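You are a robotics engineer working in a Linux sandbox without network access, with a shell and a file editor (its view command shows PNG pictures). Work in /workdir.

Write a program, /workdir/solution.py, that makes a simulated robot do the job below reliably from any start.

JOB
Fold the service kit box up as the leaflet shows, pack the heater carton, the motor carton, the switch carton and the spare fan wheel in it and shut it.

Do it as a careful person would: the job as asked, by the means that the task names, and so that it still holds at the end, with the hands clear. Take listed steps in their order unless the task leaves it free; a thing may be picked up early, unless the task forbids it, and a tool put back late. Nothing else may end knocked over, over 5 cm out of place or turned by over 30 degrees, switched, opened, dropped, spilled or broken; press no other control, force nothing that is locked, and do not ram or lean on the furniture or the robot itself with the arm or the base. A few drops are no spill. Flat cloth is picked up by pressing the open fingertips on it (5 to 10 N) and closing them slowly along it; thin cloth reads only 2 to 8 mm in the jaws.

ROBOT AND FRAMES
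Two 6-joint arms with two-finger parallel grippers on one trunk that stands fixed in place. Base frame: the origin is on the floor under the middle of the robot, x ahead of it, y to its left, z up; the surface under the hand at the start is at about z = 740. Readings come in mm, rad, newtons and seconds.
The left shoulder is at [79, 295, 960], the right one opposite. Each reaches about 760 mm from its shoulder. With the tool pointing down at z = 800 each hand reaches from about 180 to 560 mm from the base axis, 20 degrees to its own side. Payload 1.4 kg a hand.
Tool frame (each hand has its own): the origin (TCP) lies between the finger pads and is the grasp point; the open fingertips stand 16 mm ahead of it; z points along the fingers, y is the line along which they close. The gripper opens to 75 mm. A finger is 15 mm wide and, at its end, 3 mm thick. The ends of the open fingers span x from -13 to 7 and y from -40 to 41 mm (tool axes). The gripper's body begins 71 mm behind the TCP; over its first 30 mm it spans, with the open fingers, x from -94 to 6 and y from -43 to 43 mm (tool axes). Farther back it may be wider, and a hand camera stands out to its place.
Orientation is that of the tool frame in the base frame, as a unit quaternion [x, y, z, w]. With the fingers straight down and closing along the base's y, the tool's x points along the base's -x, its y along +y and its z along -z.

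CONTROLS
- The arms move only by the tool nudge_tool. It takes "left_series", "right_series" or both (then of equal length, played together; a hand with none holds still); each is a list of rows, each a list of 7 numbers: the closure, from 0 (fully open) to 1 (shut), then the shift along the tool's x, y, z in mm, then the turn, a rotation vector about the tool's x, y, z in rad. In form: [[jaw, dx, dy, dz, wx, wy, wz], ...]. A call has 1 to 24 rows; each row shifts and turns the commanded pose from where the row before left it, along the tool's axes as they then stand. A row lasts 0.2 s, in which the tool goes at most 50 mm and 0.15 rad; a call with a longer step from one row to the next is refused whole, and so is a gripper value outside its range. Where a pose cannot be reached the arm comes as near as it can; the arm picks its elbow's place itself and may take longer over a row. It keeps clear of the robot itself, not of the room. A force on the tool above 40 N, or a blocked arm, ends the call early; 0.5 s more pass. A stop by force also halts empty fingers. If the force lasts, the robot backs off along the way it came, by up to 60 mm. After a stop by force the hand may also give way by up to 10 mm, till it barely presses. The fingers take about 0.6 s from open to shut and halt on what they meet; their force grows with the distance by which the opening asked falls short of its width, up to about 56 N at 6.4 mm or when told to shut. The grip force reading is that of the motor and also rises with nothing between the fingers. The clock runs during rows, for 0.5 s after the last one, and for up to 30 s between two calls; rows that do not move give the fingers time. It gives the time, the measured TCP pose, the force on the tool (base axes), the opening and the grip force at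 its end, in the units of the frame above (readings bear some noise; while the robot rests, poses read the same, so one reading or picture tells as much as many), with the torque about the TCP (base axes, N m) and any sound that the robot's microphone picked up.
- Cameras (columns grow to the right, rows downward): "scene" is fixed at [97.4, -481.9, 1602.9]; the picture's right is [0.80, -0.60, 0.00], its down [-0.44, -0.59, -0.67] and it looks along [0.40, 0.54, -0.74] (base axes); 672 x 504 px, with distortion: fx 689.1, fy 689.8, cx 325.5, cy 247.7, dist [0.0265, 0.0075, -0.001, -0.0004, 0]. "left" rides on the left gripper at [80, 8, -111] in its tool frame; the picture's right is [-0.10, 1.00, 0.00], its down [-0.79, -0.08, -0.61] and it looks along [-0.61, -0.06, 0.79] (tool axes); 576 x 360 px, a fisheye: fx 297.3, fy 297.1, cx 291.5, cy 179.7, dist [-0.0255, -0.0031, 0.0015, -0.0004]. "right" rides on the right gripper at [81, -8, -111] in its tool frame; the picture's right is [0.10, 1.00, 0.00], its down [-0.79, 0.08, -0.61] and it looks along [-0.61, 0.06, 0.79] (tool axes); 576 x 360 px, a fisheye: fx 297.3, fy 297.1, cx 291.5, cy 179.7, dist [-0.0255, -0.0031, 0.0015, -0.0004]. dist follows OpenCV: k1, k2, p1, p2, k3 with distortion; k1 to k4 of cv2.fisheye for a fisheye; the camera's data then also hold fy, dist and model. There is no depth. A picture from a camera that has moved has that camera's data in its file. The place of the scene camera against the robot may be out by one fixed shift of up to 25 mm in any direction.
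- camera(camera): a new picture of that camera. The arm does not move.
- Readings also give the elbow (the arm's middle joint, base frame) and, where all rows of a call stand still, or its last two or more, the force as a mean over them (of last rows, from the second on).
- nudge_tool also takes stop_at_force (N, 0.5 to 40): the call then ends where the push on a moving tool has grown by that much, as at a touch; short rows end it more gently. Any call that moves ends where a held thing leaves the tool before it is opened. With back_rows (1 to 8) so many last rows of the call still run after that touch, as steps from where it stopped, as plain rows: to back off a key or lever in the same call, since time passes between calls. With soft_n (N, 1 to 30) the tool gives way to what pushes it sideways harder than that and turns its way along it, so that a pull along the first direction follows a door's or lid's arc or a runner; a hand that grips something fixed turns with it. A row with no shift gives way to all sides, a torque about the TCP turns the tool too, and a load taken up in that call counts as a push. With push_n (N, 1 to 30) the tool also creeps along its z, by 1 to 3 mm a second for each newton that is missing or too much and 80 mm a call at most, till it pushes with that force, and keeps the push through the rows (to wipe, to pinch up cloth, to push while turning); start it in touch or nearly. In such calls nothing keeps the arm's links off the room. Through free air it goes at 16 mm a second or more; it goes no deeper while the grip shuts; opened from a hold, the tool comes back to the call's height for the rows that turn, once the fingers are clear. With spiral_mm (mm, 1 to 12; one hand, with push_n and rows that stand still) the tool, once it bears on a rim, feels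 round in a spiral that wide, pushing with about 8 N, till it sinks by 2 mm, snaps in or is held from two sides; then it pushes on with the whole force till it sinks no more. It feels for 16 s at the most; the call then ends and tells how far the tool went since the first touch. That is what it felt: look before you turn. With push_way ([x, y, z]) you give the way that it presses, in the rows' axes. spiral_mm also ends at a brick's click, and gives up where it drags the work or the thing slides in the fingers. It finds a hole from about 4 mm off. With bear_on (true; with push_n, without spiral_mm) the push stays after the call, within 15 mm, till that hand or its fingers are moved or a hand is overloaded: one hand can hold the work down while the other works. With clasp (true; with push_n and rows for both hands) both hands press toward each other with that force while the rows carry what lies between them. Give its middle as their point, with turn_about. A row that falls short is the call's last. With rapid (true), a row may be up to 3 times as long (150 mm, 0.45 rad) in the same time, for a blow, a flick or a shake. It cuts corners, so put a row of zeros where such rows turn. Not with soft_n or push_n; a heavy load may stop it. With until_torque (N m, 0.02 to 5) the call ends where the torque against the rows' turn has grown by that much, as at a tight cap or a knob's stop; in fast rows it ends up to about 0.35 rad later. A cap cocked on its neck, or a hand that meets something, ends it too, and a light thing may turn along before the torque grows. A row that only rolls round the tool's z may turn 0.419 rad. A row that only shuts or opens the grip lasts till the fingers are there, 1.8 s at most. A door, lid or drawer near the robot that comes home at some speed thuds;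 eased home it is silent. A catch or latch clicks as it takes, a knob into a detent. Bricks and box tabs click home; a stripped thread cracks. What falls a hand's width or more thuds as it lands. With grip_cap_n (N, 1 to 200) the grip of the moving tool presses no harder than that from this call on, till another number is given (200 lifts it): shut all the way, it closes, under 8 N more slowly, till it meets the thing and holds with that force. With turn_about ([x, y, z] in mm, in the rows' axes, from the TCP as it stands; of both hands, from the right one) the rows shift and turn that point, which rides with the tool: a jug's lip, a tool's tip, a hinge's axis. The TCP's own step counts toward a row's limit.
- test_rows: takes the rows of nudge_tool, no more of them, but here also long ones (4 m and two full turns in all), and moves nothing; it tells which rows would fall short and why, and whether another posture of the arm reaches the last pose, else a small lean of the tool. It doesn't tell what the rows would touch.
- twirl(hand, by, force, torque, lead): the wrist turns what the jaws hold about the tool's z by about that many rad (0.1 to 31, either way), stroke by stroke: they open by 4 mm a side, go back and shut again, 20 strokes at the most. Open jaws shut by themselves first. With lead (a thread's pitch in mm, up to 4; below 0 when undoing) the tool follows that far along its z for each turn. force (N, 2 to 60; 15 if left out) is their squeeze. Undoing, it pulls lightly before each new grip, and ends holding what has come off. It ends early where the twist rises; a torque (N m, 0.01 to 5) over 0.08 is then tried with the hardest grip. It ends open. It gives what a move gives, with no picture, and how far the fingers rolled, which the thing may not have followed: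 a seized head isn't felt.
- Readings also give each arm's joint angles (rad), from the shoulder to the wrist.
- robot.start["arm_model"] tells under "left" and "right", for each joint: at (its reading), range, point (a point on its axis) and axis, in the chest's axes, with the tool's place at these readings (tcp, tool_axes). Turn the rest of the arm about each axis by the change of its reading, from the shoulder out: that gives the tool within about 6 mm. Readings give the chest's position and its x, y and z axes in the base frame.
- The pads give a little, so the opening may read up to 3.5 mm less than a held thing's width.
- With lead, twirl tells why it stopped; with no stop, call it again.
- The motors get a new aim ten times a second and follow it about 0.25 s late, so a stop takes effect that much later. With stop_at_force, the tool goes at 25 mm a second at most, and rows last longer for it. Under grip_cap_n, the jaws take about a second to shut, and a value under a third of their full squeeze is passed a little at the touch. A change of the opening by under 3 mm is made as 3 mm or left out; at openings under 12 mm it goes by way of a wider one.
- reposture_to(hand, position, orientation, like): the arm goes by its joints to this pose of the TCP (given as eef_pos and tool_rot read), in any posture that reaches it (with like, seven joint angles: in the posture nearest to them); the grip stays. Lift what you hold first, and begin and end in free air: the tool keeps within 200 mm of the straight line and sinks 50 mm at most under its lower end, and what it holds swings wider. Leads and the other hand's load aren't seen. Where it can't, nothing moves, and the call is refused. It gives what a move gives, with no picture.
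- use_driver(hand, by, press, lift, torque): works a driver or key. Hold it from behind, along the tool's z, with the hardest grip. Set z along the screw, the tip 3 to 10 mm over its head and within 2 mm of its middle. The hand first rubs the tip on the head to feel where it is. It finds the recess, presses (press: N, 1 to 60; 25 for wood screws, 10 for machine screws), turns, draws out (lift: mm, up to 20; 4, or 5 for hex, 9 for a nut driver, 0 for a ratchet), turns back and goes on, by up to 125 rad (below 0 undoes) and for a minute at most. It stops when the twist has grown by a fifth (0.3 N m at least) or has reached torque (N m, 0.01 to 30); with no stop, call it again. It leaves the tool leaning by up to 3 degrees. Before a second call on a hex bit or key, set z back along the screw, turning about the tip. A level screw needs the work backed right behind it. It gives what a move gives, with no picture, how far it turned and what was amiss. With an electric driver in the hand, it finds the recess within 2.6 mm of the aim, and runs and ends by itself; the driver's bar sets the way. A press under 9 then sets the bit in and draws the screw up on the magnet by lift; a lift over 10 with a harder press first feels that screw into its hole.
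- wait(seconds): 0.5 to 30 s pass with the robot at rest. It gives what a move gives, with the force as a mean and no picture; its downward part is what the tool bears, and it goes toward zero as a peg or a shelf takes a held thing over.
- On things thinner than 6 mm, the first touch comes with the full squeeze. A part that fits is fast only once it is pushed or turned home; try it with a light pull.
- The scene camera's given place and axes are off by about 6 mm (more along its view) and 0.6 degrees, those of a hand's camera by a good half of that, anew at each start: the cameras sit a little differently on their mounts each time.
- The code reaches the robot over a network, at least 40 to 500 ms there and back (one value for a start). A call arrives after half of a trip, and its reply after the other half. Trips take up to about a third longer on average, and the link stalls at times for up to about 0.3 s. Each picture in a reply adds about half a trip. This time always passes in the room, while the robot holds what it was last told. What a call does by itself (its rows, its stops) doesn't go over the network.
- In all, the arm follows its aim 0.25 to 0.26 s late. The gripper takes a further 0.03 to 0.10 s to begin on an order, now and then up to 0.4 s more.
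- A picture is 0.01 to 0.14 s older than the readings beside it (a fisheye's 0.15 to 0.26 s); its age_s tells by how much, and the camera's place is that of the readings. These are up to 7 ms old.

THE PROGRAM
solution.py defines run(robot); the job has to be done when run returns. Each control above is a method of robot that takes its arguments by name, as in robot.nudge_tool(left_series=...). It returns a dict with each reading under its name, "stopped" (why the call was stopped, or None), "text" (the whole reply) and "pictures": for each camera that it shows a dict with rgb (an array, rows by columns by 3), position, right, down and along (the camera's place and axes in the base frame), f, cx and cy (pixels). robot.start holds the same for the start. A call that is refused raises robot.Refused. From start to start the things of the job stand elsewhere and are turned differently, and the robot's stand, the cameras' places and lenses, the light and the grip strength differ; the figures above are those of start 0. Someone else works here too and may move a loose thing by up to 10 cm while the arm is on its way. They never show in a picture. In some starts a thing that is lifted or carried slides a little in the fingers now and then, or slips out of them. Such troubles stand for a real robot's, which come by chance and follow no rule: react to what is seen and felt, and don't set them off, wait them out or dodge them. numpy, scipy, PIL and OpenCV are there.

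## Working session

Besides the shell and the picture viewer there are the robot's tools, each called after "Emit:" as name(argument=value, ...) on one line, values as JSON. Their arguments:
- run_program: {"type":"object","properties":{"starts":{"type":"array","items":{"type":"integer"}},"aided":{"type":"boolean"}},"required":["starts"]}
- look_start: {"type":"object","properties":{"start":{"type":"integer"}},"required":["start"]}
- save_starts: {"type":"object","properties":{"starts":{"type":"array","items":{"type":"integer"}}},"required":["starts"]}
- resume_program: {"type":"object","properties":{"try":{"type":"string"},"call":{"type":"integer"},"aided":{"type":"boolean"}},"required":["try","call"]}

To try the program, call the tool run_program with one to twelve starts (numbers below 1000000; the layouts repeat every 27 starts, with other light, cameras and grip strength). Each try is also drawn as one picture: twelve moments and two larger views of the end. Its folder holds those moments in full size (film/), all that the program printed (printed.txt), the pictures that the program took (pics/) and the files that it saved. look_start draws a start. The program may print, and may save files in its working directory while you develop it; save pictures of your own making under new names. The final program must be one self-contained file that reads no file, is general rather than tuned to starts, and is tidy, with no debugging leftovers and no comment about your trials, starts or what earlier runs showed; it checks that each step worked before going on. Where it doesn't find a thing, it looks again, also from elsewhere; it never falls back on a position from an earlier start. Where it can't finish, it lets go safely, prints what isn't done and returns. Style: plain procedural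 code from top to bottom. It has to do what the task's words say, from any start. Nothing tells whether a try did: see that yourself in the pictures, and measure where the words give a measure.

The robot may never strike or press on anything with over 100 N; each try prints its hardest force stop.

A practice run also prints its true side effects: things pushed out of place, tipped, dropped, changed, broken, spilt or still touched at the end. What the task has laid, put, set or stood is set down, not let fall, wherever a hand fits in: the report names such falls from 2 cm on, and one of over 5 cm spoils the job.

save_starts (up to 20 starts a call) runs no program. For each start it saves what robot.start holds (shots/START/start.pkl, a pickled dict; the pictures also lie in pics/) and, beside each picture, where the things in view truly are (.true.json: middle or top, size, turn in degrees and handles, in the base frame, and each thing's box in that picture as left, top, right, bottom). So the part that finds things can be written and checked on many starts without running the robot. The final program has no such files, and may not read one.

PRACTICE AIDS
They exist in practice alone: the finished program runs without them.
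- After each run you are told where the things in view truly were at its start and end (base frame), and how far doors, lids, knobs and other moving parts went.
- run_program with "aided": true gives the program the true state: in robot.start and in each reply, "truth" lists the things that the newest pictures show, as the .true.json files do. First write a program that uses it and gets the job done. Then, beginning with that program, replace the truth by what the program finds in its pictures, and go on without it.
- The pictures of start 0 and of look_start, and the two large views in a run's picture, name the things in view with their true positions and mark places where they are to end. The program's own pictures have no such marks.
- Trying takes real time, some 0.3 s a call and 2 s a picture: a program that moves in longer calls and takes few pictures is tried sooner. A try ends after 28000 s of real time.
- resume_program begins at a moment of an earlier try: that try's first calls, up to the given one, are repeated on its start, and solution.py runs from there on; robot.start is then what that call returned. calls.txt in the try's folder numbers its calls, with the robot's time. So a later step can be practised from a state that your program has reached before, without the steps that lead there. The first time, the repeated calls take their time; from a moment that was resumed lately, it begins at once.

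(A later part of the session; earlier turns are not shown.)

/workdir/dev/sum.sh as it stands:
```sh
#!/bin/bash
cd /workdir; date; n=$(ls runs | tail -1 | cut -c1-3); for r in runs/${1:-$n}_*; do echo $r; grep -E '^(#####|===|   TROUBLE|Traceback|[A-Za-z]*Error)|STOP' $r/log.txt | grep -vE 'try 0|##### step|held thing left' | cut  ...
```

Emit:
run_program(starts=[4,5,10,11], aided=true)

```text
start 4: the program ran to its end; ended at 1888 s after 1081 calls; force stops 0; side effects: none; picture: runs/116_start4/film.png
truly, at the start (base frame, mm): service kit box middle [454.0, 202.0, 741.0], turned -157.0 degrees; heater carton middle [342.0, 440.0, 753.0], turned -126.0 degrees; service kit box inside top [455.0, 201.0, 743.0], turned -157.0 degrees; motor carton middle [687.0, 346.0, 753.0], turned 70.0 degrees; switch carton middle [424.0, -135.0, 751.0], turned -19.0 degrees; spare fan wheel middle [657.0, -297.0, 748.0], turned 80.0 degrees; yellow banded nozzle middle [320.0, -500.0, 763.0], turned -90.0 degrees; service kit box right front ear middle [315.0, 247.0, 741.0], turned to -0.0 degrees (shut 90.0, open 0.0); service kit box right side middle [352.0, 160.0, 741.0], turned to 0.0 degrees (shut 90.0, open 0.0); service kit box front wall middle [418.0, 289.0, 741.0], turned to -0.0 degrees (shut 90.0, open 0.0); service kit box wall top middle [408.0, 315.0, 741.0], turned to -0.0 degrees (shut 90.0, open 0.0); blue banded nozzle middle [395.0, -540.0, 767.0], turned -90.0 degrees; service kit box inner wall middle [397.0, 340.0, 741.0], turned to -0.0 degrees (shut 90.0, open 0.0); red banded nozzle middle [320.0, -580.0, 767.0], turned -90.0 degrees; service kit box right back ear middle [388.0, 74.0, 741.0], turned to 0.0 degrees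 (shut 90.0, open 0.0); service kit box back wall middle [490.0, 116.0, 741.0], turned to -0.0 degrees (shut 90.0, open 0.0)
truly, at the end (base frame, mm): service kit box middle [397.0, 62.0, 741.0], turned 174.0 degrees; service kit box wall top middle [404.0, 128.0, 791.0], turned to 84.4 degrees (shut 90.0, open 0.0); service kit box front wall middle [404.0, 131.0, 766.0], turned to 89.4 degrees (shut 90.0, open 0.0); service kit box inner wall middle [403.0, 124.0, 767.0], turned to 94.7 degrees (shut 90.0, open 0.0); yellow banded nozzle middle [320.0, -500.0, 763.0], turned -90.0 degrees; service kit box right side middle [311.0, 71.0, 766.0], turned to 89.8 degrees (shut 90.0, open 0.0); service kit box right lid wing middle [317.0, 66.0, 769.0], turned to 97.2 degrees (shut 90.0, open 0.0); service kit box lid middle [396.0, 55.0, 787.0], turned to 95.3 degrees (shut 90.0, open 0.0); blue banded nozzle middle [395.0, -540.0, 767.0], turned -90.0 degrees; service kit box left side middle [483.0, 53.0, 766.0], turned to 89.8 degrees (shut 90.0, open 0.0); service kit box back wall middle [390.0, -7.0, 766.0], turned to 87.7 degrees (shut 90.0, open 0.0); red banded nozzle middle [320.0, -580.0, 767.0], turned -90.0 degrees; green banded nozzle middle [395.0, -630.0, 770.0], turned -90.0 degrees; white banded nozzle middle [320.0, -660.0, 770.0], turned -90.0 degrees; nozzle holder middle [530.0, -590.0, 754.0], turned -90.0 degrees
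truly, parts that move: service kit box right front ear turns from 90 (shut) to 0 (open) degrees: -0 at the start, -1 to 156.7 on the way, 89.6 at the end; service kit box right side turns from 90 (shut) to 0 (open) degrees: 0 at the start, 0 to 119.4 on the way, 89.8 at the end; service kit box front wall turns from 90 (shut) to 0 (open) degrees: -0 at the start, -0.1 to 93.4 on the way, 89.4 at the end; service kit box wall top turns from 90 (shut) to 0 (open) degrees: -0 at the start, -0.4 to 89.2 on the way, 84.4 at the end; service kit box inner wall turns from 90 (shut) to 0 (open) degrees: -0 at the start, -0 to 122.6 on the way, 94.7 at the end; service kit box right back ear turns from 90 (shut) to 0 (open) degrees: 0 at the start, -1.1 to 172 on the way, 89.7 at the end; service kit box back wall turns from 90 (shut) to 0 (open) degrees: -0 at the start, -2.9 to 90.7 on the way, 87.7 at the end; service kit box left front ear turns from 90 (shut) to 0 (open) degrees: -0 at the start, -6.1 to 157.3 on the way, 89.6 at the end
Could not pack the spare fan wheel this time: stopped in row 1 (right hand): the held thing left the tool; the commanded pose is now the measured one
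Could not pack the spare fan wheel this time: the spare fan wheel has been moved
Could not pack the spare fan wheel this time: the spare fan wheel is no longer there

start 5: the program ran to its end; ended at 1917 s after 1048 calls; force stops 0; side effects: none; picture: runs/116_start5/film.png
truly, at the start (base frame, mm): service kit box middle [423.0, 6.0, 741.0], turned 172.0 degrees; heater carton middle [442.0, 275.0, 753.0], turned 2.0 degrees; service kit box inside top [422.0, 4.0, 743.0], turned 172.0 degrees; motor carton middle [692.0, 149.0, 753.0], turned -20.0 degrees; switch carton middle [465.0, -357.0, 751.0], turned -180.0 degrees; spare fan wheel middle [513.0, -282.0, 748.0], turned -163.0 degrees; service kit box right side middle [312.0, 20.0, 741.0], turned to 0.0 degrees (shut 90.0, open 0.0); service kit box right front ear middle [325.0, 114.0, 741.0], turned to -0.0 degrees (shut 90.0, open 0.0); service kit box right lid wing middle [299.0, -165.0, 741.0], turned to 0.0 degrees (shut 90.0, open 0.0); service kit box right back ear middle [300.0, -72.0, 741.0], turned to 0.0 degrees (shut 90.0, open 0.0); service kit box lid middle [399.0, -175.0, 741.0], turned to -0.0 degrees (shut 90.0, open 0.0); service kit box back wall middle [410.0, -87.0, 741.0], turned to -0.0 degrees (shut 90.0, open 0.0); service kit box front wall middle [435.0, 99.0, 741.0], turned to -0.0 degrees (shut 90.0, open 0.0); service kit box wall top middle [439.0, 126.0, 741.0], turned to -0.0 degrees (shut 90.0, open 0.0); service kit box lid flap middle [388.0, -258.0, 741.0], turned to 0.0 degrees (shut 90.0, open 0.0); service kit box inner wall middle [442.0, 153.0, 741.0], turned to -0.0 degrees (shut 90.0, open 0.0)
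truly, at the end (base frame, mm): service kit box middle [400.0, 60.0, 741.0], turned 176.0 degrees; service kit box wall top middle [405.0, 126.0, 791.0], turned to 82.8 degrees (shut 90.0, open 0.0); service kit box front wall middle [405.0, 129.0, 766.0], turned to 89.5 degrees (shut 90.0, open 0.0); service kit box inner wall middle [404.0, 122.0, 767.0], turned to 96.3 degrees (shut 90.0, open 0.0); service kit box right side middle [314.0, 66.0, 766.0], turned to 89.8 degrees (shut 90.0, open 0.0); service kit box right lid wing middle [320.0, 61.0, 769.0], turned to 97.3 degrees (shut 90.0, open 0.0); service kit box lid middle [400.0, 53.0, 787.0], turned to 95.3 degrees (shut 90.0, open 0.0); service kit box left side middle [487.0, 54.0, 766.0], turned to 89.8 degrees (shut 90.0, open 0.0); service kit box back wall middle [396.0, -10.0, 766.0], turned to 87.6 degrees (shut 90.0, open 0.0); leaflet middle [740.0, -209.0, 873.0], turned -82.0 degrees
truly, parts that move: service kit box right side turns from 90 (shut) to 0 (open) degrees: 0 at the start, 0 to 124.1 on the way, 89.8 at the end; service kit box right front ear turns from 90 (shut) to 0 (open) degrees: -0 at the start, -0.7 to 152.8 on the way, 89.6 at the end; service kit box right lid wing turns from 90 (shut) to 0 (open) degrees: 0 at the start, 0 to 172 on the way, 97.3 at the end; service kit box right back ear turns from 90 (shut) to 0 (open) degrees: 0 at the start, -0.5 to 172 on the way, 89.6 at the end; service kit box lid turns from 90 (shut) to 0 (open) degrees: -0 at the start, -1.8 to 95.3 on the way, 95.3 at the end; service kit box back wall turns from 90 (shut) to 0 (open) degrees: -0 at the start, -1.6 to 90.6 on the way, 87.6 at the end; service kit box front wall turns from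 90 (shut) to 0 (open) degrees: -0 at the start, -0.1 to 93.1 on the way, 89.5 at the end; service kit box wall top turns from 90 (shut) to 0 (open) degrees: -0 at the start, -0.3 to 88.6 on the way, 82.8 at the end
Could not pack the heater carton this time: the heater carton has been moved

start 10: the program ran to its end; ended at 1853 s after 1019 calls; force stops 0; side effects: none; picture: runs/116_start10/film.png
truly, at the start (base frame, mm): service kit box middle [454.0, -14.0, 741.0], turned -33.0 degrees; heater carton middle [425.0, 335.0, 753.0], turned -28.0 degrees; service kit box inside top [455.0, -13.0, 743.0], turned -33.0 degrees; motor carton middle [245.0, 333.0, 753.0], turned 87.0 degrees; switch carton middle [271.0, -198.0, 751.0], turned 157.0 degrees; spare fan wheel middle [480.0, -258.0, 748.0], turned -17.0 degrees; service kit box inner wall middle [374.0, -140.0, 741.0], turned to 0.0 degrees (shut 90.0, open 0.0); service kit box left back ear middle [411.0, 124.0, 741.0], turned to 0.0 degrees (shut 90.0, open 0.0); service kit box wall top middle [388.0, -116.0, 741.0], turned to -0.0 degrees (shut 90.0, open 0.0); service kit box left front ear middle [309.0, -34.0, 741.0], turned to -0.0 degrees (shut 90.0, open 0.0); service kit box front wall middle [403.0, -93.0, 741.0], turned to -0.0 degrees (shut 90.0, open 0.0); service kit box left lid wing middle [470.0, 196.0, 741.0], turned to 0.0 degrees (shut 90.0, open 0.0); service kit box left side middle [361.0, 46.0, 741.0], turned to -0.0 degrees (shut 90.0, open 0.0); service kit box back wall middle [505.0, 65.0, 741.0], turned to -0.0 degrees (shut 90.0, open 0.0); service kit box right front ear middle [496.0, -154.0, 741.0], turned to -0.0 degrees (shut 90.0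, open 0.0); service kit box lid middle [553.0, 139.0, 741.0], turned to -0.0 degrees (shut 90.0, open 0.0)
truly, at the end (base frame, mm): service kit box wall top middle [409.0, -127.0, 791.0], turned to 83.2 degrees (shut 90.0, open 0.0); service kit box front wall middle [409.0, -130.0, 766.0], turned to 89.5 degrees (shut 90.0, open 0.0); service kit box inner wall middle [409.0, -123.0, 767.0], turned to 96.0 degrees (shut 90.0, open 0.0); service kit box left side middle [317.0, -68.0, 766.0], turned to 89.7 degrees (shut 90.0, open 0.0); service kit box left lid wing middle [324.0, -63.0, 769.0], turned to 97.7 degrees (shut 90.0, open 0.0); service kit box lid middle [403.0, -54.0, 787.0], turned to 95.3 degrees (shut 90.0, open 0.0); yellow banded nozzle middle [270.0, -550.0, 763.0], turned -90.0 degrees; service kit box right side middle [490.0, -54.0, 766.0], turned to 89.8 degrees (shut 90.0, open 0.0); service kit box back wall middle [398.0, 9.0, 766.0], turned to 87.7 degrees (shut 90.0, open 0.0); blue banded nozzle middle [345.0, -590.0, 767.0], turned -90.0 degrees; red banded nozzle middle [270.0, -630.0, 767.0], turned -90.0 degrees; green banded nozzle middle [345.0, -680.0, 770.0], turned -90.0 degrees; nozzle holder middle [480.0, -640.0, 754.0], turned -90.0 degrees
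truly, parts that move: service kit box inner wall turns from 90 (shut) to 0 (open) degrees: 0 at the start, 0 to 123.2 on the way, 96 at the end; service kit box left back ear turns from 90 (shut) to 0 (open) degrees: 0 at the start, -1.4 to 172 on the way, 89.5 at the end; service kit box wall top turns from 90 (shut) to 0 (open) degrees: -0 at the start, -0.3 to 88.2 on the way, 83.2 at the end; service kit box left front ear turns from 90 (shut) to 0 (open) degrees: -0 at the start, -1.4 to 150.5 on the way, 89.6 at the end; service kit box front wall turns from 90 (shut) to 0 (open) degrees: -0 at the start, -0.3 to 91.7 on the way, 89.5 at the end; service kit box left lid wing turns from 90 (shut) to 0 (open) degrees: 0 at the start, 0 to 172 on the way, 97.7 at the end; service kit box left side turns from 90 (shut) to 0 (open) degrees: -0 at the start, -0 to 125.2 on the way, 89.7 at the end; service kit box back wall turns from 90 (shut) to 0 (open) degrees: -0 at the start, -1.9 to 90.6 on the way, 87.7 at the end

start 11: the program ran to its end; ended at 2022 s after 1021 calls; force stops 0; side effects: none; picture: runs/116_start11/film.png
truly, at the start (base frame, mm): service kit box middle [476.0, 96.0, 741.0], turned -149.0 degrees; heater carton middle [379.0, 539.0, 753.0], turned -112.0 degrees; service kit box inside top [477.0, 95.0, 743.0], turned -149.0 degrees; motor carton middle [506.0, 407.0, 753.0], turned 155.0 degrees; switch carton middle [343.0, -269.0, 751.0], turned 163.0 degrees; spare fan wheel middle [380.0, -144.0, 748.0], turned 146.0 degrees; service kit box right side middle [381.0, 39.0, 741.0], turned to -0.0 degrees (shut 90.0, open 0.0); service kit box right back ear middle [429.0, -41.0, 741.0], turned to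 0.0 degrees (shut 90.0, open 0.0); service kit box right front ear middle [332.0, 121.0, 741.0], turned to -0.0 degrees (shut 90.0, open 0.0); service kit box right lid wing middle [485.0, -114.0, 741.0], turned to 0.0 degrees (shut 90.0, open 0.0); service kit box back wall middle [524.0, 16.0, 741.0], turned to -0.0 degrees (shut 90.0, open 0.0); service kit box front wall middle [428.0, 177.0, 741.0], turned to -0.0 degrees (shut 90.0, open 0.0); service kit box wall top middle [414.0, 201.0, 741.0], turned to -0.0 degrees (shut 90.0, open 0.0); service kit box inner wall middle [400.0, 224.0, 741.0], turned to 0.0 degrees (shut 90.0, open 0.0); service kit box lid middle [570.0, -60.0, 741.0], turned to -0.0 degrees (shut 90.0, open 0.0); service kit box lid flap middle [612.0, -133.0, 741.0], turned to 0.0 degrees (shut 90.0, open 0.0)
truly, at the end (base frame, mm): service kit box middle [409.0, 125.0, 741.0], turned 171.0 degrees; heater carton middle [453.0, 107.0, 756.0], turned 80.0 degrees; service kit box inside top [408.0, 123.0, 743.0], turned 171.0 degrees; motor carton middle [381.0, 92.0, 756.0], turned 172.0 degrees; switch carton middle [413.0, 138.0, 754.0], turned -100.0 degrees; spare fan wheel middle [372.0, 143.0, 751.0], turned 167.0 degrees; service kit box wall top middle [419.0, 190.0, 791.0], turned to 84.6 degrees (shut 90.0, open 0.0); service kit box front wall middle [420.0, 193.0, 766.0], turned to 89.4 degrees (shut 90.0, open 0.0); service kit box inner wall middle [419.0, 186.0, 767.0], turned to 94.6 degrees (shut 90.0, open 0.0); service kit box right side middle [323.0, 139.0, 766.0], turned to 89.1 degrees (shut 90.0, open 0.0); service kit box right lid wing middle [313.0, 30.0, 847.0], turned to 99.7 degrees (shut 90.0, open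 0.0); yellow banded nozzle middle [320.0, -500.0, 763.0], turned -90.0 degrees; service kit box right back ear middle [340.0, 72.0, 766.0], turned to 95.1 degrees (shut 90.0, open 0.0); service kit box lid flap middle [387.0, -7.0, 912.0], turned to 65.6 degrees (shut 90.0, open 0.0); service kit box left side middle [495.0, 111.0, 766.0], turned to 88.8 degrees (shut 90.0, open 0.0); service kit box lid middle [389.0, 2.0, 838.0], turned to 21.4 degrees (shut 90.0, open 0.0)
truly, parts that move: service kit box right side turns from 90 (shut) to 0 (open) degrees: -0 at the start, -0 to 125 on the way, 89.1 at the end; service kit box right back ear turns from 90 (shut) to 0 (open) degrees: 0 at the start, -1.4 to 172 on the way, 95.1 at the end; service kit box right front ear turns from 90 (shut) to 0 (open) degrees: -0 at the start, -1 to 155.1 on the way, 89.6 at the end; service kit box right lid wing turns from 90 (shut) to 0 (open) degrees: 0 at the start, 0 to 172 on the way, 99.7 at the end; service kit box back wall turns from 90 (shut) to 0 (open) degrees: -0 at the start, -2.3 to 90.7 on the way, 47.9 at the end; service kit box front wall turns from 90 (shut) to 0 (open) degrees: -0 at the start, -0.2 to 90.6 on the way, 89.4 at the end; service kit box wall top turns from 90 (shut) to 0 (open) degrees: -0 at the start, -0.5 to 89.3 on the way, 84.6 at the end; service kit box inner wall turns from 90 (shut) to 0 (open) degrees: 0 at the start, 0 to 123.1 on the way, 94.6 at the end
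Could not fold the far wing this time: stopped in row 11 (right hand): the arm was blocked; the commanded pose is now the measured one
```

```bash
cd /workdir && dev/sum.sh 116; grep -n '#####' runs/116_start11/log.txt; tail -50 runs/116_start11/log.txt | cut -c1-220
```

```text
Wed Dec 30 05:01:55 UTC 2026
runs/116_start10
##### END 1014 t=1829
runs/116_start11
#769 push:1414<iron_wing r:-70,199,15 e-6,3,3 F-2,1,0 o0 g37 |  STOP stopped in row 11 (right hand): the arm was blocked; the comm
   TROUBLE stopped in row 11 (right hand): the arm was blocked; the commanded pose is now the measured one
##### END 1016 t=1995
runs/116_start4
=== pack the spare fan wheel try 1 (call 870, step 8)
=== pack the spare fan wheel try 2 (call 888, step 8)
=== pack the spare fan wheel try 3 (call 918, step 8)
   TROUBLE the spare fan wheel has been moved
=== pack the spare fan wheel try 4 (call 934, step 8)
   TROUBLE the spare fan wheel is no longer there
=== pack the spare fan wheel try 5 (call 947, step 8)
=== pack the spare fan wheel try 6 (call 965, step 8)
=== pack the spare fan wheel try 7 (call 992, step 8)
##### END 1076 t=1861
runs/116_start5
   TROUBLE the heater carton has been moved
=== pack the heater carton try 1 (call 850, step 8)
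=== pack the motor carton try 1 (call 902, step 8)
##### END 1043 t=1892
1:##### step 0 find the blank and the parts (call 0) t=0
57:##### step 1 clear the table round the blank (call 65) t=96
96:##### step 2 raise the first side (call 113) t=173
163:##### step 3 fold the sides (call 194) t=326
281:##### step 4 fold the ears (call 331) t=628
430:##### step 5 fold the front wall (call 500) t=944
516:##### step 6 fold the back wall (call 594) t=1131
551:##### step 7 fold the wings and the flap (call 634) t=1213
735:##### step 8 pack the parts (call 845) t=1706
833:##### step 9 shut the box (call 962) t=1896
882:##### END 1016 t=1995
=== shut the lid try 0 (call 962, step 9)
   OPT tuck_flap:1930<shut_lid left 0.30  z0,50,-87 x100,0,0 4
#964 travel:535<tuck_flap l:1,-100,100 e1,-1,2 F3,0,0 o44 g0 | 
   SEE#966 look:884<tuck_flap 396,45,-98 NW=100 err [0.3, -1.8, 0.0] lid=5/-0 flap=60/65 tip 1,0,1
#967 tuck_flap:1935<shut_lid l:-2,-64,41 e-2,1,3 F4,1,2 o44 g0 | 
#968 tuck_flap:1936<shut_lid l:-2,-64,40 e-2,0,2 F-1,-1,0 o20 g0 | 
#969 tuck_flap:1936<shut_lid l:0,-65,38 e-2,0,2 F0,0,0 o20 g0 | 
   OPT lift_lid:1881<tuck_flap right 0.12  z-41,-31,-86 x91,-14,-38 3
#971 travel:535<lift_lid r:24,272,85 e0,1,0 F-3,0,-1 o40 g0 | 
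   SEE#973 look:884<lift_lid 396,48,-98 flap=63 FBE=87 err [0.5, 0.4, 0.3] lid=5/-0 tip 1,0,-1
#974 lift_lid:1885<tuck_flap r:2,254,33 e2,2,0 F2,1,1 o40 g0 | 
#975 lift_lid:1886<tuck_flap r:1,253,33 e1,1,0 F1,0,1 o2 g45 | flap=69
#976 lift_lid:1889<tuck_flap r:1,146,178 e1,6,-2 F2,4,-2 o2 g46 | lid=5 flap=47
#977 lift_lid:1892<tuck_flap r:26,249,142 e2,0,-3 F-1,-1,-2 o34 g0 | flap=55
   SEE#979 look:884<lift_lid 396,47,-98 back=7 flap=72 err [0.1, -3.1, 0.3] flap=72/55 BAD tip 1,-1,-2
   OPT swing_lid_over:1916<tuck_flap right 0.25  z0,-79,-62 x100,0,0 4
#981 travel:535<swing_lid_over r:1,271,117 e1,0,-1 F3,-2,-1 o0 g6 | lid=0
#982 swing_lid_over:1919<tuck_flap r:2,271,7 e2,0,0 F2,0,2 o0 g6 | 
#983 swing_lid_over:1920<tuck_flap r:3,156,96 e3,-2,0 F-2,1,-1 o45 g0 | lid=5
#984 swing_lid_over:1922<tuck_flap r:1,127,80 e1,-5,8 F1,2,1 o45 g0 | back=63
#985 swing_lid_over:1922<tuck_flap r:1,104,85 e1,-6,4 F1,1,-1 o45 g0 | back=76
#986 swing_lid_over:1922<tuck_flap r:0,76,86 e0,-6,3 F2,2,1 o45 g0 | back=90
#987 swing_lid_over:1922<tuck_flap r:2,63,72 e2,3,-6 F1,4,1 o45 g0 | lid=24
#988 swing_lid_over:1922<tuck_flap r:2,55,63 e2,3,-4 F2,4,5 o51 g0 | lid=41
#989 swing_lid_over:1922<tuck_flap r:2,56,61 e2,6,1 F3,7,6 o56 g0 | FBE=94
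#990 tuck_flap:1940<shut_lid l:2,-125,78 e2,2,-3 F1,0,-2 o0 g41 | 
#991 tuck_flap:1941<shut_lid r:1,47,61 e1,-3,2 F1,2,6 o56 g1 | 
   SEE#993 look:884<tuck_flap 398,59,-99 NW=83 err [0.2, -5.4, -0.7] lid=64/41 NW=83/100 FBE=87/94 BAD tip 0,4,2
#994 tuck_flap:1944<shut_lid l:-1,-103,73 e-1,-1,2 F-5,0,0 o0 g41 | 
#995 tuck_flap:1947<shut_lid l:0,-71,71 e-1,3,2 F-1,0,0 o0 g41 r:1,47,61 e1,-2,2 F1,3,5 o56 g1 | 
#996 tuck_flap:1947<shut_lid l:1,-60,72 e1,4,2 F-1,-3,0 o0 g40 r:1,47,61 e1,-3,2 F0,3,6 o56 g0 | flap=58
#997 tuck_flap:1947<shut_lid l:2,-52,71 e2,4,2 F2,-4,-1 o0 g41 r:1,49,62 e1,-1,3 F0,7,7 o56 g0 | lid=36 flap=71
#998 tuck_flap:1947<shut_lid l:2,-51,69 e3,4,2 F2,-4,-1 o0 g41 r:1,49,62 e1,-1,4 F-1,4,8 o56 g0 | flap=75
#999 tuck_flap:1947<shut_lid l:2,-49,58 e4,6,2 F-1,-4,-1 o0 g41 r:1,48,59 e1,0,8 F2,8,12 o59 g1 | flap=88
#1000 tuck_flap:1947<shut_lid l:2,-52,47 e5,6,1 F1,-3,-1 o0 g41 r:2,46,57 e2,-1,10 F2,8,17 o59 g2 | lid=41 flap=95
#1001 tuck_flap:1947<shut_lid l:2,-53,47 e6,8,1 F4,-1,1 o0 g41 r:1,47,56 e1,-1,12 F1,7,19 o60 g2 | 
#1002 tuck_flap:1947<shut_lid l:-1,-59,47 e4,5,2 F1,-1,0 o0 g40 r:1,46,55 e1,-1,13 F1,6,21 o61 g3 | flap=87
#1003 tuck_flap:1950<shut_lid l:2,-113,76 e2,-1,-5 F1,0,0 o0 g41 r:1,46,56 e1,-1,13 F1,6,17 o61 g3 | flap=66
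#1004 press_lid:1957<tuck_flap r:2,46,58 e2,0,17 F2,8,17 o58 g2 | 
#1005 press_lid:1958<tuck_flap r:2,50,98 e2,4,-31 F1,1,0 o58 g0 | back=65 lid=25
#1006 press_lid:1958<tuck_flap r:2,50,121 e2,4,-8 F1,1,-1 o58 g0 | 
#1007 travel:535<go_home r:16,346,203 e0,1,-2 F-6,2,1 o58 g0 | back=48 lid=21 FBE=92
#1008 go_home:554<press_lid r:16,346,203 e0,0,-2 F-1,0,-1 o75 g0 | 
#1009 settle:546<go_home | 
#1010 travel:535<go_home l:99,-209,204 e-2,-1,-1 F2,3,-2 o0 g41 | 
#1011 go_home:554<review l:100,-208,204 e-1,1,-1 F1,1,0 o75 g0 | 
#1012 settle:546<go_home | 
   SEE#1016 review:895<press_lid 402,63,-96 back=89 lid=97 err [-6.3, -62.0, 3.1] back=89/48 lid=97/21 flap=85/66 NW=81/100 BAD
##### END 1016 t=1995
   SEE#1021 review:895 402,66,-95 back=88 lid=96 err [-6.1, -58.8, 4.3] back=88/48 lid=96/21 flap=85/66 NW=81/100 BAD
```

View /workdir/runs/116_start11/film.png

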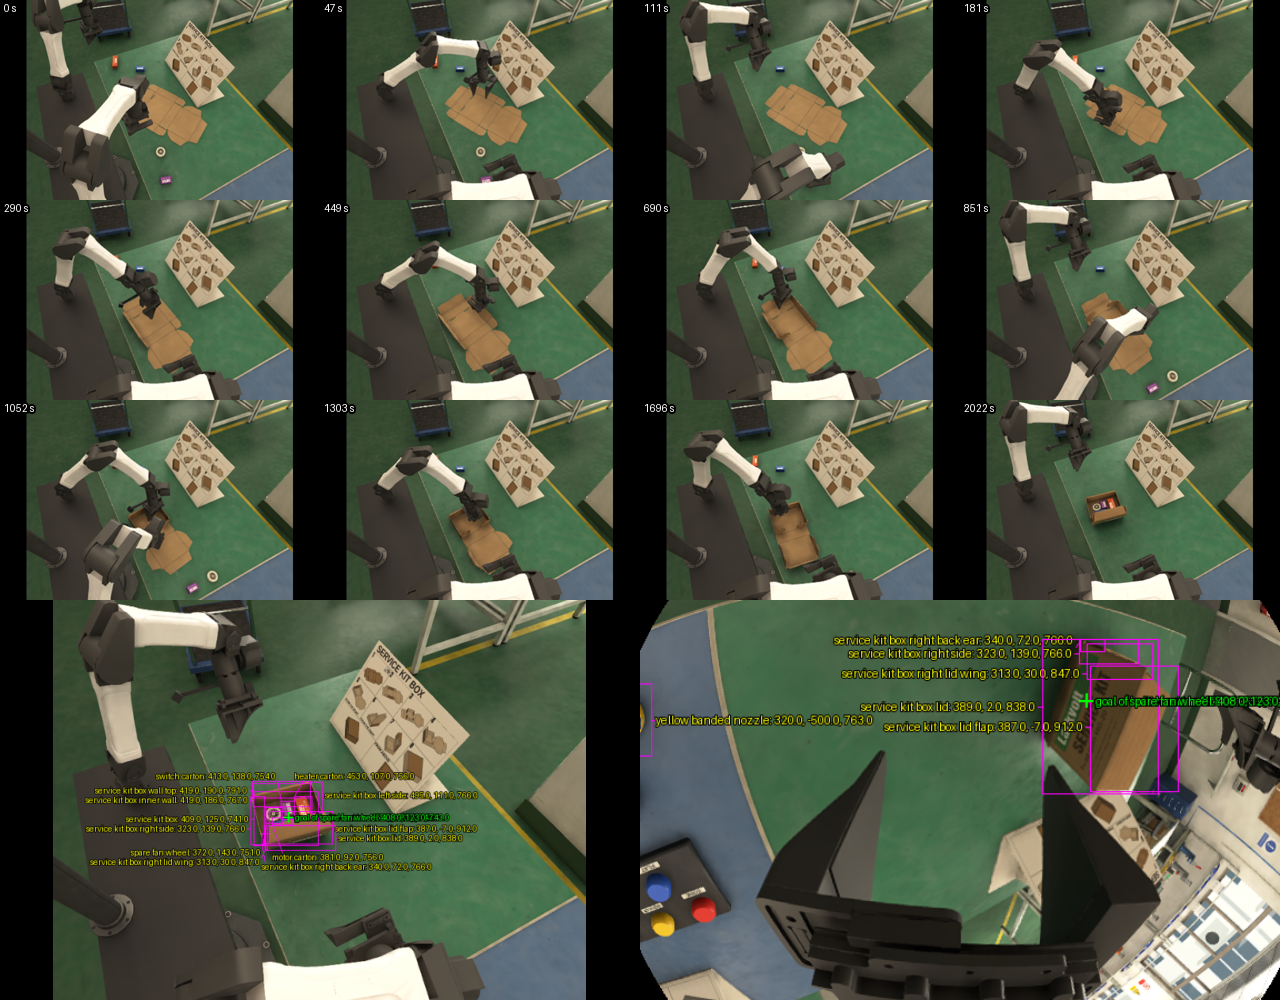

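```bash
cd /workdir && sed -n 640,735p runs/116_start11/log.txt | cut -c1-200; python3 dev/show.py 116_11 966,993,1016 1.0 t 2>&1 | tail -3; cat dev/show.py
```

```text
#736 ratchet:1340<raise_lid_panel r:-98,209,-3 e3,-1,-5 F-2,-1,18 o54 g0 | back=0
#737 ratchet:1347<raise_lid_panel r:-97,209,-3 e3,-1,-5 F0,0,16 o45 g9 | 
#738 ratchet:1349<raise_lid_panel r:-92,210,13 e5,0,-7 F2,-1,14 o33 g10 | FW=76
#739 ratchet:1357<raise_lid_panel r:-102,210,19 e0,0,1 F1,0,0 o57 g0 | back=4 FW=37
   SEE#741 look:884<ratchet 402,46,-91  err [1.9, -1.3, -0.3]  tip -1,0,0
#742 ratchet:1340<raise_lid_panel r:-96,209,-3 e3,-1,-5 F4,2,18 o51 g0 | back=-0
#743 ratchet:1347<raise_lid_panel r:-90,210,-2 e7,0,-5 F0,0,16 o32 g5 | FW=52
#744 ratchet:1349<raise_lid_panel r:-79,210,2 e13,0,-14 F2,-2,16 o4 g17 | FW=129
#745 ratchet:1357<raise_lid_panel r:-98,209,18 e1,-1,1 F9,3,2 o49 g0 | back=4 FW=71
#746 ratchet:1363<raise_lid_panel r:-96,211,78 e2,1,-5 F1,0,0 o49 g0 | 
#747 travel:535<go_home r:63,328,204 e-2,1,-1 F-4,2,1 o49 g0 | 
#748 go_home:554<finish r:63,328,204 e-2,1,-1 F-2,1,1 o75 g0 | 
#749 settle:546<go_home | 
#750 finish:1232<ratchet l:-36,-35,74 e2,-1,-5 F1,0,-1 o0 g39 | 
#751 travel:535<go_home l:76,-233,203 e-1,0,-2 F-1,-1,0 o0 g39 | 
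#752 go_home:554<review l:77,-232,204 e0,0,-1 F0,0,-1 o75 g0 | 
#753 settle:546<go_home | 
   SEE#757 review:895<finish 400,45,-91 NW=97 FBE=90 FW=71 err [-1.4, -1.4, 0.2] 
=== fold the far wing try 0 (call 757, step 7)
#759 travel:535<with_hold l:-1,-34,83 e-1,1,3 F-1,0,1 o0 g41 | 
#760 with_hold:1222<with_hold l:-1,-34,19 e-1,1,2 F1,-1,1 o0 g40 | 
#761 with_hold:1223<with_hold l:6,-37,1 e6,-2,-4 F5,-1,21 o0 g40 | 
   OPT push:1407<iron_wing right 0.15 0 0 -105 50 z-18,0,-98 x25,97,-5 26 hold 0,-35
#762 travel:535<push r:-125,197,75 e2,1,2 F3,1,0 o0 g38 | 
   SEE#764 look:884<push 401,46,-90  err [0.0, 0.2, 0.9]  tip 0,0,0
#765 push:1411<iron_wing r:-114,197,2 e1,1,-4 F-3,-1,0 o0 g38 | FW=73
#766 push:1414<iron_wing r:-102,197,12 e3,1,-3 F-4,-2,-1 o0 g38 | lid=-2 FW=91
#767 push:1414<iron_wing r:-77,199,11 e13,3,-10 F-6,-1,1 o0 g38 | FW=128
#768 push:1414<iron_wing r:-66,199,9 e9,3,-9 F-5,-2,2 o0 g38 | lid=-0 FW=143
#769 push:1414<iron_wing r:-70,199,15 e-6,3,3 F-2,1,0 o0 g37 |  STOP stopped in row 11 (right hand): the arm was blocked; the commanded pose is now the measured one
   TROUBLE stopped in row 11 (right hand): the arm was blocked; the commanded pose is now the measured one
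#770 withdraw:1139<back_off r:-43,201,72 e7,2,-14 F-1,-1,-1 o0 g38 | FW=91
#771 travel:535<go_home r:68,329,197 e-2,3,-8 F1,0,-2 o0 g37 | 
#772 go_home:554<withdraw r:68,329,198 e-3,3,-7 F1,-1,-1 o75 g0 | 
#773 settle:546<go_home | 
#774 withdraw:1139<back_off l:17,-43,75 e6,-4,-7 F-1,0,-1 o0 g41 | 
#775 travel:535<go_home l:74,-236,200 e3,-2,-5 F3,0,-1 o0 g41 | 
#776 go_home:554<withdraw l:73,-236,201 e2,-2,-4 F1,0,-1 o75 g0 | 
#777 settle:546<go_home | 
   SEE#781 review:895<fold_wings_and_flap 397,46,-98 lid=4 FW=90 err [0.8, -1.9, 0.5] lid=4/-1
=== fold the flap try 0 (call 781, step 7)
#783 travel:535<with_hold l:-1,-35,82 e-1,0,3 F0,0,2 o0 g37 | 
#784 with_hold:1222<with_hold l:-1,-34,20 e-1,1,3 F2,-2,1 o0 g38 | 
#785 with_hold:1223<with_hold l:6,-36,1 e6,-1,-4 F1,-1,19 o0 g38 | 
   OPT raise_lid_panel:2001<fold_wings_and_flap right 0.25 42 z0,-5,-100 x100,0,0 33 hold 0,-35
#786 travel:535<ratchet r:0,264,74 e0,0,1 F4,3,0 o57 g0 | 
   SEE#788 look:884<ratchet 395,48,-98  err [-1.3, -0.5, 0.7]  tip 0,0,-1
#789 ratchet:1336<raise_lid_panel r:-1,264,25 e-1,0,2 F1,0,0 o57 g0 | 
#790 ratchet:1340<raise_lid_panel r:1,268,-2 e1,2,-4 F4,1,18 o57 g0 | lid=-2
#791 ratchet:1343<raise_lid_panel r:0,266,-2 e0,0,-4 F0,0,16 o40 g12 | 
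#792 ratchet:1349<raise_lid_panel r:-6,264,19 e-6,3,3 F-1,0,0 o35 g0 | flap=14 FW=83 STOP stopped in row 24 (right hand): the held thing left the tool; the commanded pose is now the measured one
#793 ratchet:1349<raise_lid_panel l:2,-35,0 e5,-1,-4 F0,-1,17 o0 g37 r:-9,260,12 e-9,-1,-4 F-1,-1,16 o34 g0 | 
#794 ratchet:1349<raise_lid_panel l:2,-35,0 e5,-1,-4 F0,0,19 o0 g38 r:-9,260,12 e-9,-1,-4 F-1,-2,18 o34 g0 | 
#795 ratchet:1357<raise_lid_panel r:0,263,9 e0,-4,-8 F-3,-1,-1 o57 g0 | 
   SEE#797 look:884<ratchet 396,48,-98 flap=11 FW=86 err [-0.8, -0.5, -0.1]  tip 1,0,-1
#798 ratchet:1340<raise_lid_panel r:-2,263,-2 e-2,-3,-4 F2,-2,23 o57 g0 | 
#799 ratchet:1343<raise_lid_panel r:-2,266,-3 e-2,0,-5 F-2,0,22 o39 g7 | 
#800 ratchet:1349<raise_lid_panel r:-2,263,22 e-2,3,6 F-1,-1,0 o35 g0 | lid=-0 flap=27 STOP stopped in row 24 (right hand): the held thing left the tool; the commanded pose is now the measured one
#801 ratchet:1349<raise_lid_panel l:3,-33,1 e4,0,-4 F0,-1,16 o0 g37 r:-7,258,11 e-7,-3,-5 F1,-1,16 o34 g0 | FW=79
#802 ratchet:1349<raise_lid_panel l:3,-33,0 e4,0,-4 F-1,-1,18 o0 g37 r:-7,257,11 e-7,-3,-5 F-1,-5,17 o34 g0 | 
#803 ratchet:1357<raise_lid_panel r:-2,262,8 e-2,-5,-9 F-4,-2,-2 o57 g0 | flap=22
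   SEE#805 look:884<ratchet 397,48,-98 flap=21 FW=82 err [0.1, -0.7, 0.1]  tip 0,0,-1
#806 ratchet:1340<raise_lid_panel r:-4,262,-2 e-4,-5,-3 F-1,-2,24 o56 g0 | 
#807 ratchet:1343<raise_lid_panel r:-4,264,-2 e-4,-2,-4 F0,-1,22 o39 g2 | 
#808 ratchet:1349<raise_lid_panel r:-5,256,12 e-5,-4,-5 F4,3,19 o35 g0 | flap=69
#809 ratchet:1357<raise_lid_panel r:-2,262,7 e-2,-5,-10 F-3,-2,-1 o57 g0 | flap=34
   SEE#811 look:884<ratchet 397,47,-98 flap=33 err [0.4, -0.7, 0.1]  tip 0,0,0
#812 ratchet:1340<raise_lid_panel r:-4,262,-2 e-4,-4,-3 F1,-2,24 o56 g0 | 
#813 ratchet:1343<raise_lid_panel r:-4,263,-2 e-4,-3,-4 F-1,-1,23 o39 g5 | 
#814 ratchet:1349<raise_lid_panel r:-5,255,12 e-5,-6,-5 F2,-1,17 o35 g0 | flap=74
#815 ratchet:1357<raise_lid_panel r:-2,262,7 e-2,-5,-10 F-2,-1,0 o57 g0 | flap=37
   SEE#817 look:884<ratchet 398,48,-98 flap=36 err [0.9, 0.3, 0.0]  tip 0,0,0
#818 ratchet:1340<raise_lid_panel r:-4,262,-2 e-4,-5,-3 F1,-1,23 o56 g0 | 
#819 ratchet:1343<raise_lid_panel r:-4,263,-2 e-4,-3,-4 F0,0,24 o39 g5 | 
#820 ratchet:1349<raise_lid_panel r:-6,255,12 e-6,-5,-4 F2,-1,16 o36 g0 | flap=72
#821 ratchet:1357<raise_lid_panel r:-1,261,6 e-1,-5,-11 F-4,-3,-3 o57 g0 | flap=38
   SEE#823 look:884<ratchet 398,47,-98 flap=37 err [0.8, -0.3, 0.0]  tip 0,0,0
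#824 ratchet:1340<raise_lid_panel r:-3,262,-2 e-3,-4,-3 F1,-1,24 o57 g0 | 
#825 ratchet:1347<raise_lid_panel r:-3,265,-2 e-3,0,-4 F-1,0,24 o46 g10 | lid=-2
#826 ratchet:1349<raise_lid_panel r:-5,256,11 e-5,-7,-8 F0,-3,18 o30 g13 | flap=79
#827 ratchet:1357<raise_lid_panel r:-1,261,6 e-1,-5,-11 F-5,-3,-2 o57 g0 | flap=42
   SEE#829 look:884<ratchet 398,47,-98 flap=41 err [0.8, -0.6, 0.0]  tip 0,0,-1
#830 ratchet:1340<raise_lid_panel r:-3,261,-2 e-3,-4,-3 F2,-1,24 o54 g0 | 
#831 ratchet:1347<raise_lid_panel r:-3,261,-2 e-3,-2,-4 F-1,0,22 o39 g9 | 
#832 ratchet:1349<raise_lid_panel r:-5,244,1 e-5,-17,-15 F4,1,16 o3 g27 | lid=-0 flap=123
#833 ratchet:1357<raise_lid_panel r:0,257,6 e0,-5,-11 F-1,0,-1 o48 g0 | flap=65
#834 ratchet:1363<raise_lid_panel r:1,260,69 e1,-2,-13 F0,0,-1 o48 g0 | 
#835 travel:535<go_home r:25,334,190 e3,1,-15 F-5,0,0 o48 g0 | 
#836 go_home:554<finish r:25,334,191 e3,1,-14 F0,0,-1 o75 g0 | 
#837 settle:546<go_home | 
#838 finish:1232<ratchet l:8,-37,71 e8,-2,-9 F0,0,-1 o0 g37 | 
#839 travel:535<go_home l:101,-223,201 e2,-1,-4 F-2,0,0 o0 g37 | 
#840 go_home:554<review l:101,-222,202 e2,0,-3 F-1,1,-1 o75 g0 | 
#841 settle:546<go_home | 
   SEE#845 review:895<finish 395,45,-98 lid=6 flap=60 err [-1.3, -2.1, 0.1] lid=6/-0
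##### step 8 pack the parts (call 845) t=1706
# show.py RUN call[,call..] [scale] [draw] : recorded views (with the true box drawn if draw)
exec(open('/workdir/dev/off.py').read())
run=sys.argv[1]; calls=[int(x) for x in sys.argv[2].split(',')]; sc=float(sys.argv[3]) if len(sys.argv)>3 else 1; ims=[]; seen=set()
for r in records(run):
    if r['n'] in calls and (r['n'],r['views'][0][2]) not in seen:
        seen.add((r['n'],r['views'][0][2]))
        for v,raw in zip(restore(r),r['views']):
            im=cv2.resize(cv2.imdecode(raw[4],1)[:,:,::-1],None,fx=sc,fy=sc,interpolation=cv2.INTER_CUBIC if sc>1 else cv2.INTER_AREA)
            if len(sys.argv)>4:
                pose,ang=(r['tpose'],{**S.angles,**r['tangles']}) if sys.argv[4]=='t' else (lambda f:(f.pose,f.angles))(fit_box([unpack_view(*x) for x in r['views']],S.pose,r.get('unsure',())))
                _,px,n,b=visible_rims(v,camera_of(v),placed(pose,ang),EVERYTHING)
                for p,k in zip(px,b): cv2.circle(im,tuple(int(x) for x in ((p+.5)*sc-.5)*4),3,(255,255,0) if k else (0,0,255),-1,16,2)
            cv2.putText(im,str(v.n),(4,16),0,.5,(0,255,255),1); ims.append(im)
c=min(len(ims),max(1,int(1750/ims[0].shape[1]))); ims+=[ims[0]*0]*(-len(ims)%c)
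cv2.imwrite('/workdir/v/s.png',np.vstack([np.hstack(ims[i:i+c]) for i in range(0,len(ims),c)]))
```

```bash
cd /workdir && cat src/b_box.py; sed -n '/^def iron_wing/,/^def /p' src/e_fold.py; sed -n '/^def fold_to/,/^def /p;/^def work_on_box/,/^def /p;/^def insist/,/^def /p;/^def push(/,/^def /p' src/*.py
```

```text
# ---------------------------------------------------------------- the box and the parts

Panel = namedtuple('Panel', 'parent hinge out length outline')
CARD = 3.
ENDS = {'near': 1, 'far': -1}


def blank_model():
    """The panels as they lie in the flat blank; each one folds up about its hinge."""
    panels = {}

    def add(name, parent, hinge, out, corners):
        outline = cv2.convexHull(np.float32(corners))[:, 0].astype(float)
        length = ((outline - hinge) @ out[:2]).max()
        panels[name] = Panel(parent, np.array([*hinge, CARD / 2]), out, length, outline)

    for name, parent, start, end, widths in (
            ('floor', None, -69, 69, (86.5, 86.5)), ('front', 'floor', -69, -118, (87.5, 87.5)),
            ('top', 'front', -118, -125, (82.5, 82.5)), ('inner', 'top', -125, -170, (82, 80)),
            ('back', 'floor', 69, 118, (85.5, 85.5)), ('lid', 'back', 118, 246, (82, 82)),
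            ('flap', 'lid', 246, 286, (77, 65.5))):
        corners = [(sign * x, y) for x, y in zip(widths, (start, end)) for sign in (1, -1)]
        add(name, parent, (0, start), EY * np.sign(end - start), corners)
    for end, sign in ENDS.items():
        for name, parent, hinge, out, corners in (
                ('side', 'floor', (86.5, 0), EX, [(86.5, -65.5), (135, -65.5), (135, 65.5), (86.5, 65.5)]),
                ('front ear', end + ' side', (106.5, -65.5), -EY,
                 [(89, -124), (123, -124), (133.5, -103), (133.5, -65.5), (89, -65.5)]),
                ('back ear', end + ' side', (106.5, 65.5), EY,
                 [(89, 65.5), (133.5, 65.5), (133.5, 101), (123, 122), (89, 122)]),
                ('wing', 'lid', (82, 196), EX,
                 [(82, 124), (91, 127), (101, 135), (112, 150), (122, 169), (122, 224), (82, 239)])):
            add(f'{end} {name}', parent, np.multiply(hinge, (sign, 1)), out * (sign, 1, 1),
                np.multiply(corners, (sign, 1)))
    return panels


PANELS = blank_model()
SIDES, FRONT_EARS, BACK_EARS, WINGS = ([f'{end} {name}' for end in ENDS]
                                       for name in ('side', 'front ear', 'back ear', 'wing'))
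LOCKED = {'front': 89, 'top': 86, 'inner': 94, **dict.fromkeys(SIDES + FRONT_EARS, 90)}  # by the front wall's tabs
# In the order of packing: size, place in the box (x, y, turn), and colour by log(red/green) and log(green/blue).
Part = namedtuple('Part', 'size place colour')
WHEEL = 'spare fan wheel'
PARTS = {'heater carton': Part((100, 34, 26), (-46, 8, 90), lambda warm, yellow: (warm - yellow / 2 > .2) & (yellow > .08)),
         'motor carton': Part((58, 32, 26), (18, 32, 0), lambda warm, yellow: (warm < -.1) & (yellow < -.12)),
         'switch carton': Part((48, 28, 22), (-2, -20, 90), lambda warm, yellow: (warm > .15) & (yellow < -.12)),
         WHEEL: Part((42, 42, 16), (42, -20, 0), lambda warm, yellow: (abs(warm - .05) < .15) & (abs(yellow - .1) < .2))}


def hinge_axis(name):
    return cross(PANELS[name].out, UP)


def folded(angles):
    """Rotation and shift that take each panel from the flat blank to its place at these hinge angles."""
    places = {'floor': (np.eye(3), np.zeros(3))}
    for name, panel in PANELS.items():
        if panel.parent:
            axes, shift = places[panel.parent]
            R = turn(hinge_axis(name), angles[name])
            places[name] = axes @ R, shift + axes @ (panel.hinge - R @ panel.hinge)
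    return places


def bent(changes):
    return {**S.angles, **changes}


def box_frame(pose=None):
    """Origin and axes of the box frame; a pose is x, y and the heading of the lid."""
    x, y, heading = S.pose if pose is None else pose
    return np.array([x, y, TABLE]), turn(UP, heading - 90) * (S.mirror, 1, 1)


def moved_with_box(pose, before):
    """The pose of a part in the tray, from its pose when the box stood at `before`."""
    origin, axes = box_frame(before)
    return np.r_[in_box((pose[:3] - origin) @ axes, axes).p, pose[3] + S.pose[2] - before[2]]


def card_gap(points, ignore=()):
    origin, axes = box_frame()
    points = (points - origin) @ axes
    gap = 40.
    for name, (R, shift) in folded(S.angles).items():
        near = (points - shift) @ R - UP * CARD / 2
        near = near[abs(near[:, 2]) < gap]
        if name not in ignore and len(near):
            gap = min(gap, np.hypot(outside(near[:, :2], PANELS[name].outline), near[:, 2]).min() - CARD / 2)
    return gap


def part_points(name, pose):
    """Points all over a part; its pose is x, y, the height of its foot and its heading."""
    size = np.array(S.sizes[name])
    grid = np.array(list(itertools.product(*(np.linspace(-1, 1, length // 15 + 2) for length in size))))
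    if name == WHEEL:
        grid[:, :2] /= np.maximum(1, np.hypot(*grid[:, :2].T))[:, None]
    return (grid + UP) * size / 2 @ turn(UP, pose[3]).T + pose[:3]


def part_gap(points, ignore=()):
    gap = 40.
    for name, pose in S.parts.items():
        if name not in ignore:
            half = np.array(S.sizes[name]) / 2
            beyond = abs((points - pose[:3]) @ turn(UP, pose[3]) - UP * half[2]) - half
            gap = min(gap, np.linalg.norm(np.maximum(beyond, 0), axis=1).min())
    return gap


def iron_wing(name, tried):
    """Lay a wing flat on the lid, so that it springs back to just over upright and slips into the tray."""
    panel, far = PANELS[name], 178
    axis = hinge_axis(name)

    def plan(offset, side, roll, most):
        start = S.angles[name]

        def aim(angle, load=0, gap=0, back=0):
            lean = np.interp(angle, [70, 110, 150], [-5, most / 3, most] if abs(roll) < 50 else [10, .6 * most, most])
            R = turn(axis, lean) @ turn(panel.out, side) @ turn(UP, roll) @ frame(-UP, panel.out)
            radius = np.interp(angle, [70, 150, 178], [15, 17, 23])
            force = (crease_torque(name, angle) / np.interp(angle, [140, 165], [panel.length, radius])
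                     * min(1, (angle - start) / (.4 * angle + 8.4)))
            return push_aim(name, {name: angle, 'back': back, 'lid': 0}, on_hinge(name, offset) + panel.out * radius,
                            R, force * load, gap)

        first, last = aim(start, 0, 12, S.angles['back']), aim(95, 0, 14, 8)
        return ([clear_of(first, 65), first, aim(start, back=S.angles['back'] / 2), aim(start)],
                [aim(angle, 1) for angle in np.linspace(start, far, 9)],
                [aim(155, .5), aim(135, .3, 1), aim(115, .1, 4), last, clear_of(last, 60)])

    rolls = [(roll, most, abs(roll) / 300 + (32 - most) / 150) for roll in (-30, 0, 30) for most in (32, 24)]
    rolls += [(roll, most, .03 + (50 - most) / 150) for roll in (-105, -90, 90, 105) for most in (50, 44)]
    shapes = [(S.lid_hand, (offset, side, roll, most), abs(side) / 200 + penalty)
              for offset in (0, 14) for side in (-20, -10, 0, 10, 20) for roll, most, penalty in rolls]
    push(plan, shapes, TRAY_SPOTS, tried, {name: 92, 'flap': S.angles['flap']}, ignore=(name, 'lid'), gap=5)


TRAY_SPOTS = [(0, -35), (-40, -35), (40, -35)]


# ---------------------------------------------------------------- the front wall

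SQUEEZES = 6, 6, 5, 4, 3, 7, 3, 0, 5, 0
ROLL_X = 58  # where along the wall the fingers work, so that the gripper's body comes to lie over the other tab


# Angles of the front wall, its top strip and the inner wall; the fingertip's reach along the inner wall; the tilt of
# the hand; its force inward and downward; and how far outside the front wall the other fingertip is, once it is open.
RAISE_WAY = ((4, 3, 40, 14, 45, 1, 0), (15, 5, 42, 15, 45, 1.4, -.7), (35, 8, 46, 18, 45, 2.9, .3),
             (55, 9, 48, 21, 45, 3.4, 1.8), (68, 11, 52, 24, 50, 2.6, 2.7, 8))
OVER_WAY = ((83, 9, 50, 36, 50, 3, 1.7, 0), (84, 11, 64, 37, 37, 2.2, 2.5, 0), (85, 12, 80, 36, 22, 1.4, 4.5, 0))
PRESS_WAY = ((86, 10, 92, 36, 12, 1, 8, 1), (87, 10, 98, 36, 8, 0, 14, 1), (88, 10, 104, 36, 4, 0, 20, 2),
             (89, 12, 111, 37, 0, 0, 23, 2), (89, 14, 118, 37, 0, 0, 26, 2))
BARRED_ABOVE = 70, 60, 47, 43, 36  # a fingertip still higher than this after each press is held up by the ears


def roll_aim(R0, front, top, inner, reach, tilt, inward=0, down=0, gap=None):
def insist(task, done, act, tries=4, anyway=False):
    """Act until the task is seen to be done, and with `anyway` at least once. `act` is told how often it was tried."""
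    for tried in range(tries):
        if not anyway and done():
            return
        try:
            act(tried)
            anyway = False
        except Trouble as trouble:
            print(f'Could not {task} this time: {trouble}')
            back_off()
            if S.sightings:
                review(PANELS)
    if not done():
        raise GiveUp(task)


def work_on_box(task, done, act, tries=4, anyway=False, end=0):
def work_on_box(task, done, act, tries=4, anyway=False, end=0):
    """Insist on a task at the working place. After a miss, an `end` of the box is brought toward easy reach."""
    def attempt(tried):
        if S.place is not None:
            centre_box(np.add(S.place, (14 * end * (tried > 0), 0, 0)), 9 if tried else 24)
        act(tried)

    insist(task, done, attempt, tries, anyway)


def fold_to(name, least, how, wanted=0):
def fold_to(name, least, how, wanted=0):
    """Work on a panel until it stays at `least`, or at a little less after each further try.
    One try is made in any case if it falls short of `wanted`."""
    limits = itertools.chain([least], itertools.count(least, -2))
    work_on_box(f'fold the {name}', lambda: S.angles[name] >= next(limits), lambda tried: how(name, tried),
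                anyway=S.angles[name] < wanted, end=np.sign(PANELS[name].hinge[0]))


# ---------------------------------------------------------------- holding the blank down and moving it

def hold_aim(hand, spot, shape, press=None, lift=0):
def push(plan, shapes, spots, tried, expected, steady=False, **clearance):
    """Hold the blank at one of `spots` and play a plan, which gives the ways in, along and out for a shape.
    Then see whether the hinges stand at the `expected` angles."""
    def outline(shape):
        way_in, arc, way_out = plan(*shape)
        return [*way_in[:2], arc[0], arc[len(arc) * 5 // 9], arc[-1], way_out[0]]

    options = ranked(((hand, outline(shape), penalty, shape) for hand, shape, penalty in shapes), **clearance)
    _, hand, aims, shape = with_hold(options, spots, tried)
    travel(hand, aims[0])
    look(hand)
    way_in, arc, way_out = plan(*shape)
    go(hand, way_in, step=12)
    lead = 0
    for first in range(0, len(arc), 2):
        lead = follow(hand, arc[first:first + 2], lead * steady, step=8, spin=.08)
    follow(hand, arc[-1:], lead * steady, step=8)
    go(hand, way_out, step=12)
    S.angles.update(expected)
    finish(hand, list(expected))


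def crease_side(name, tried):
```

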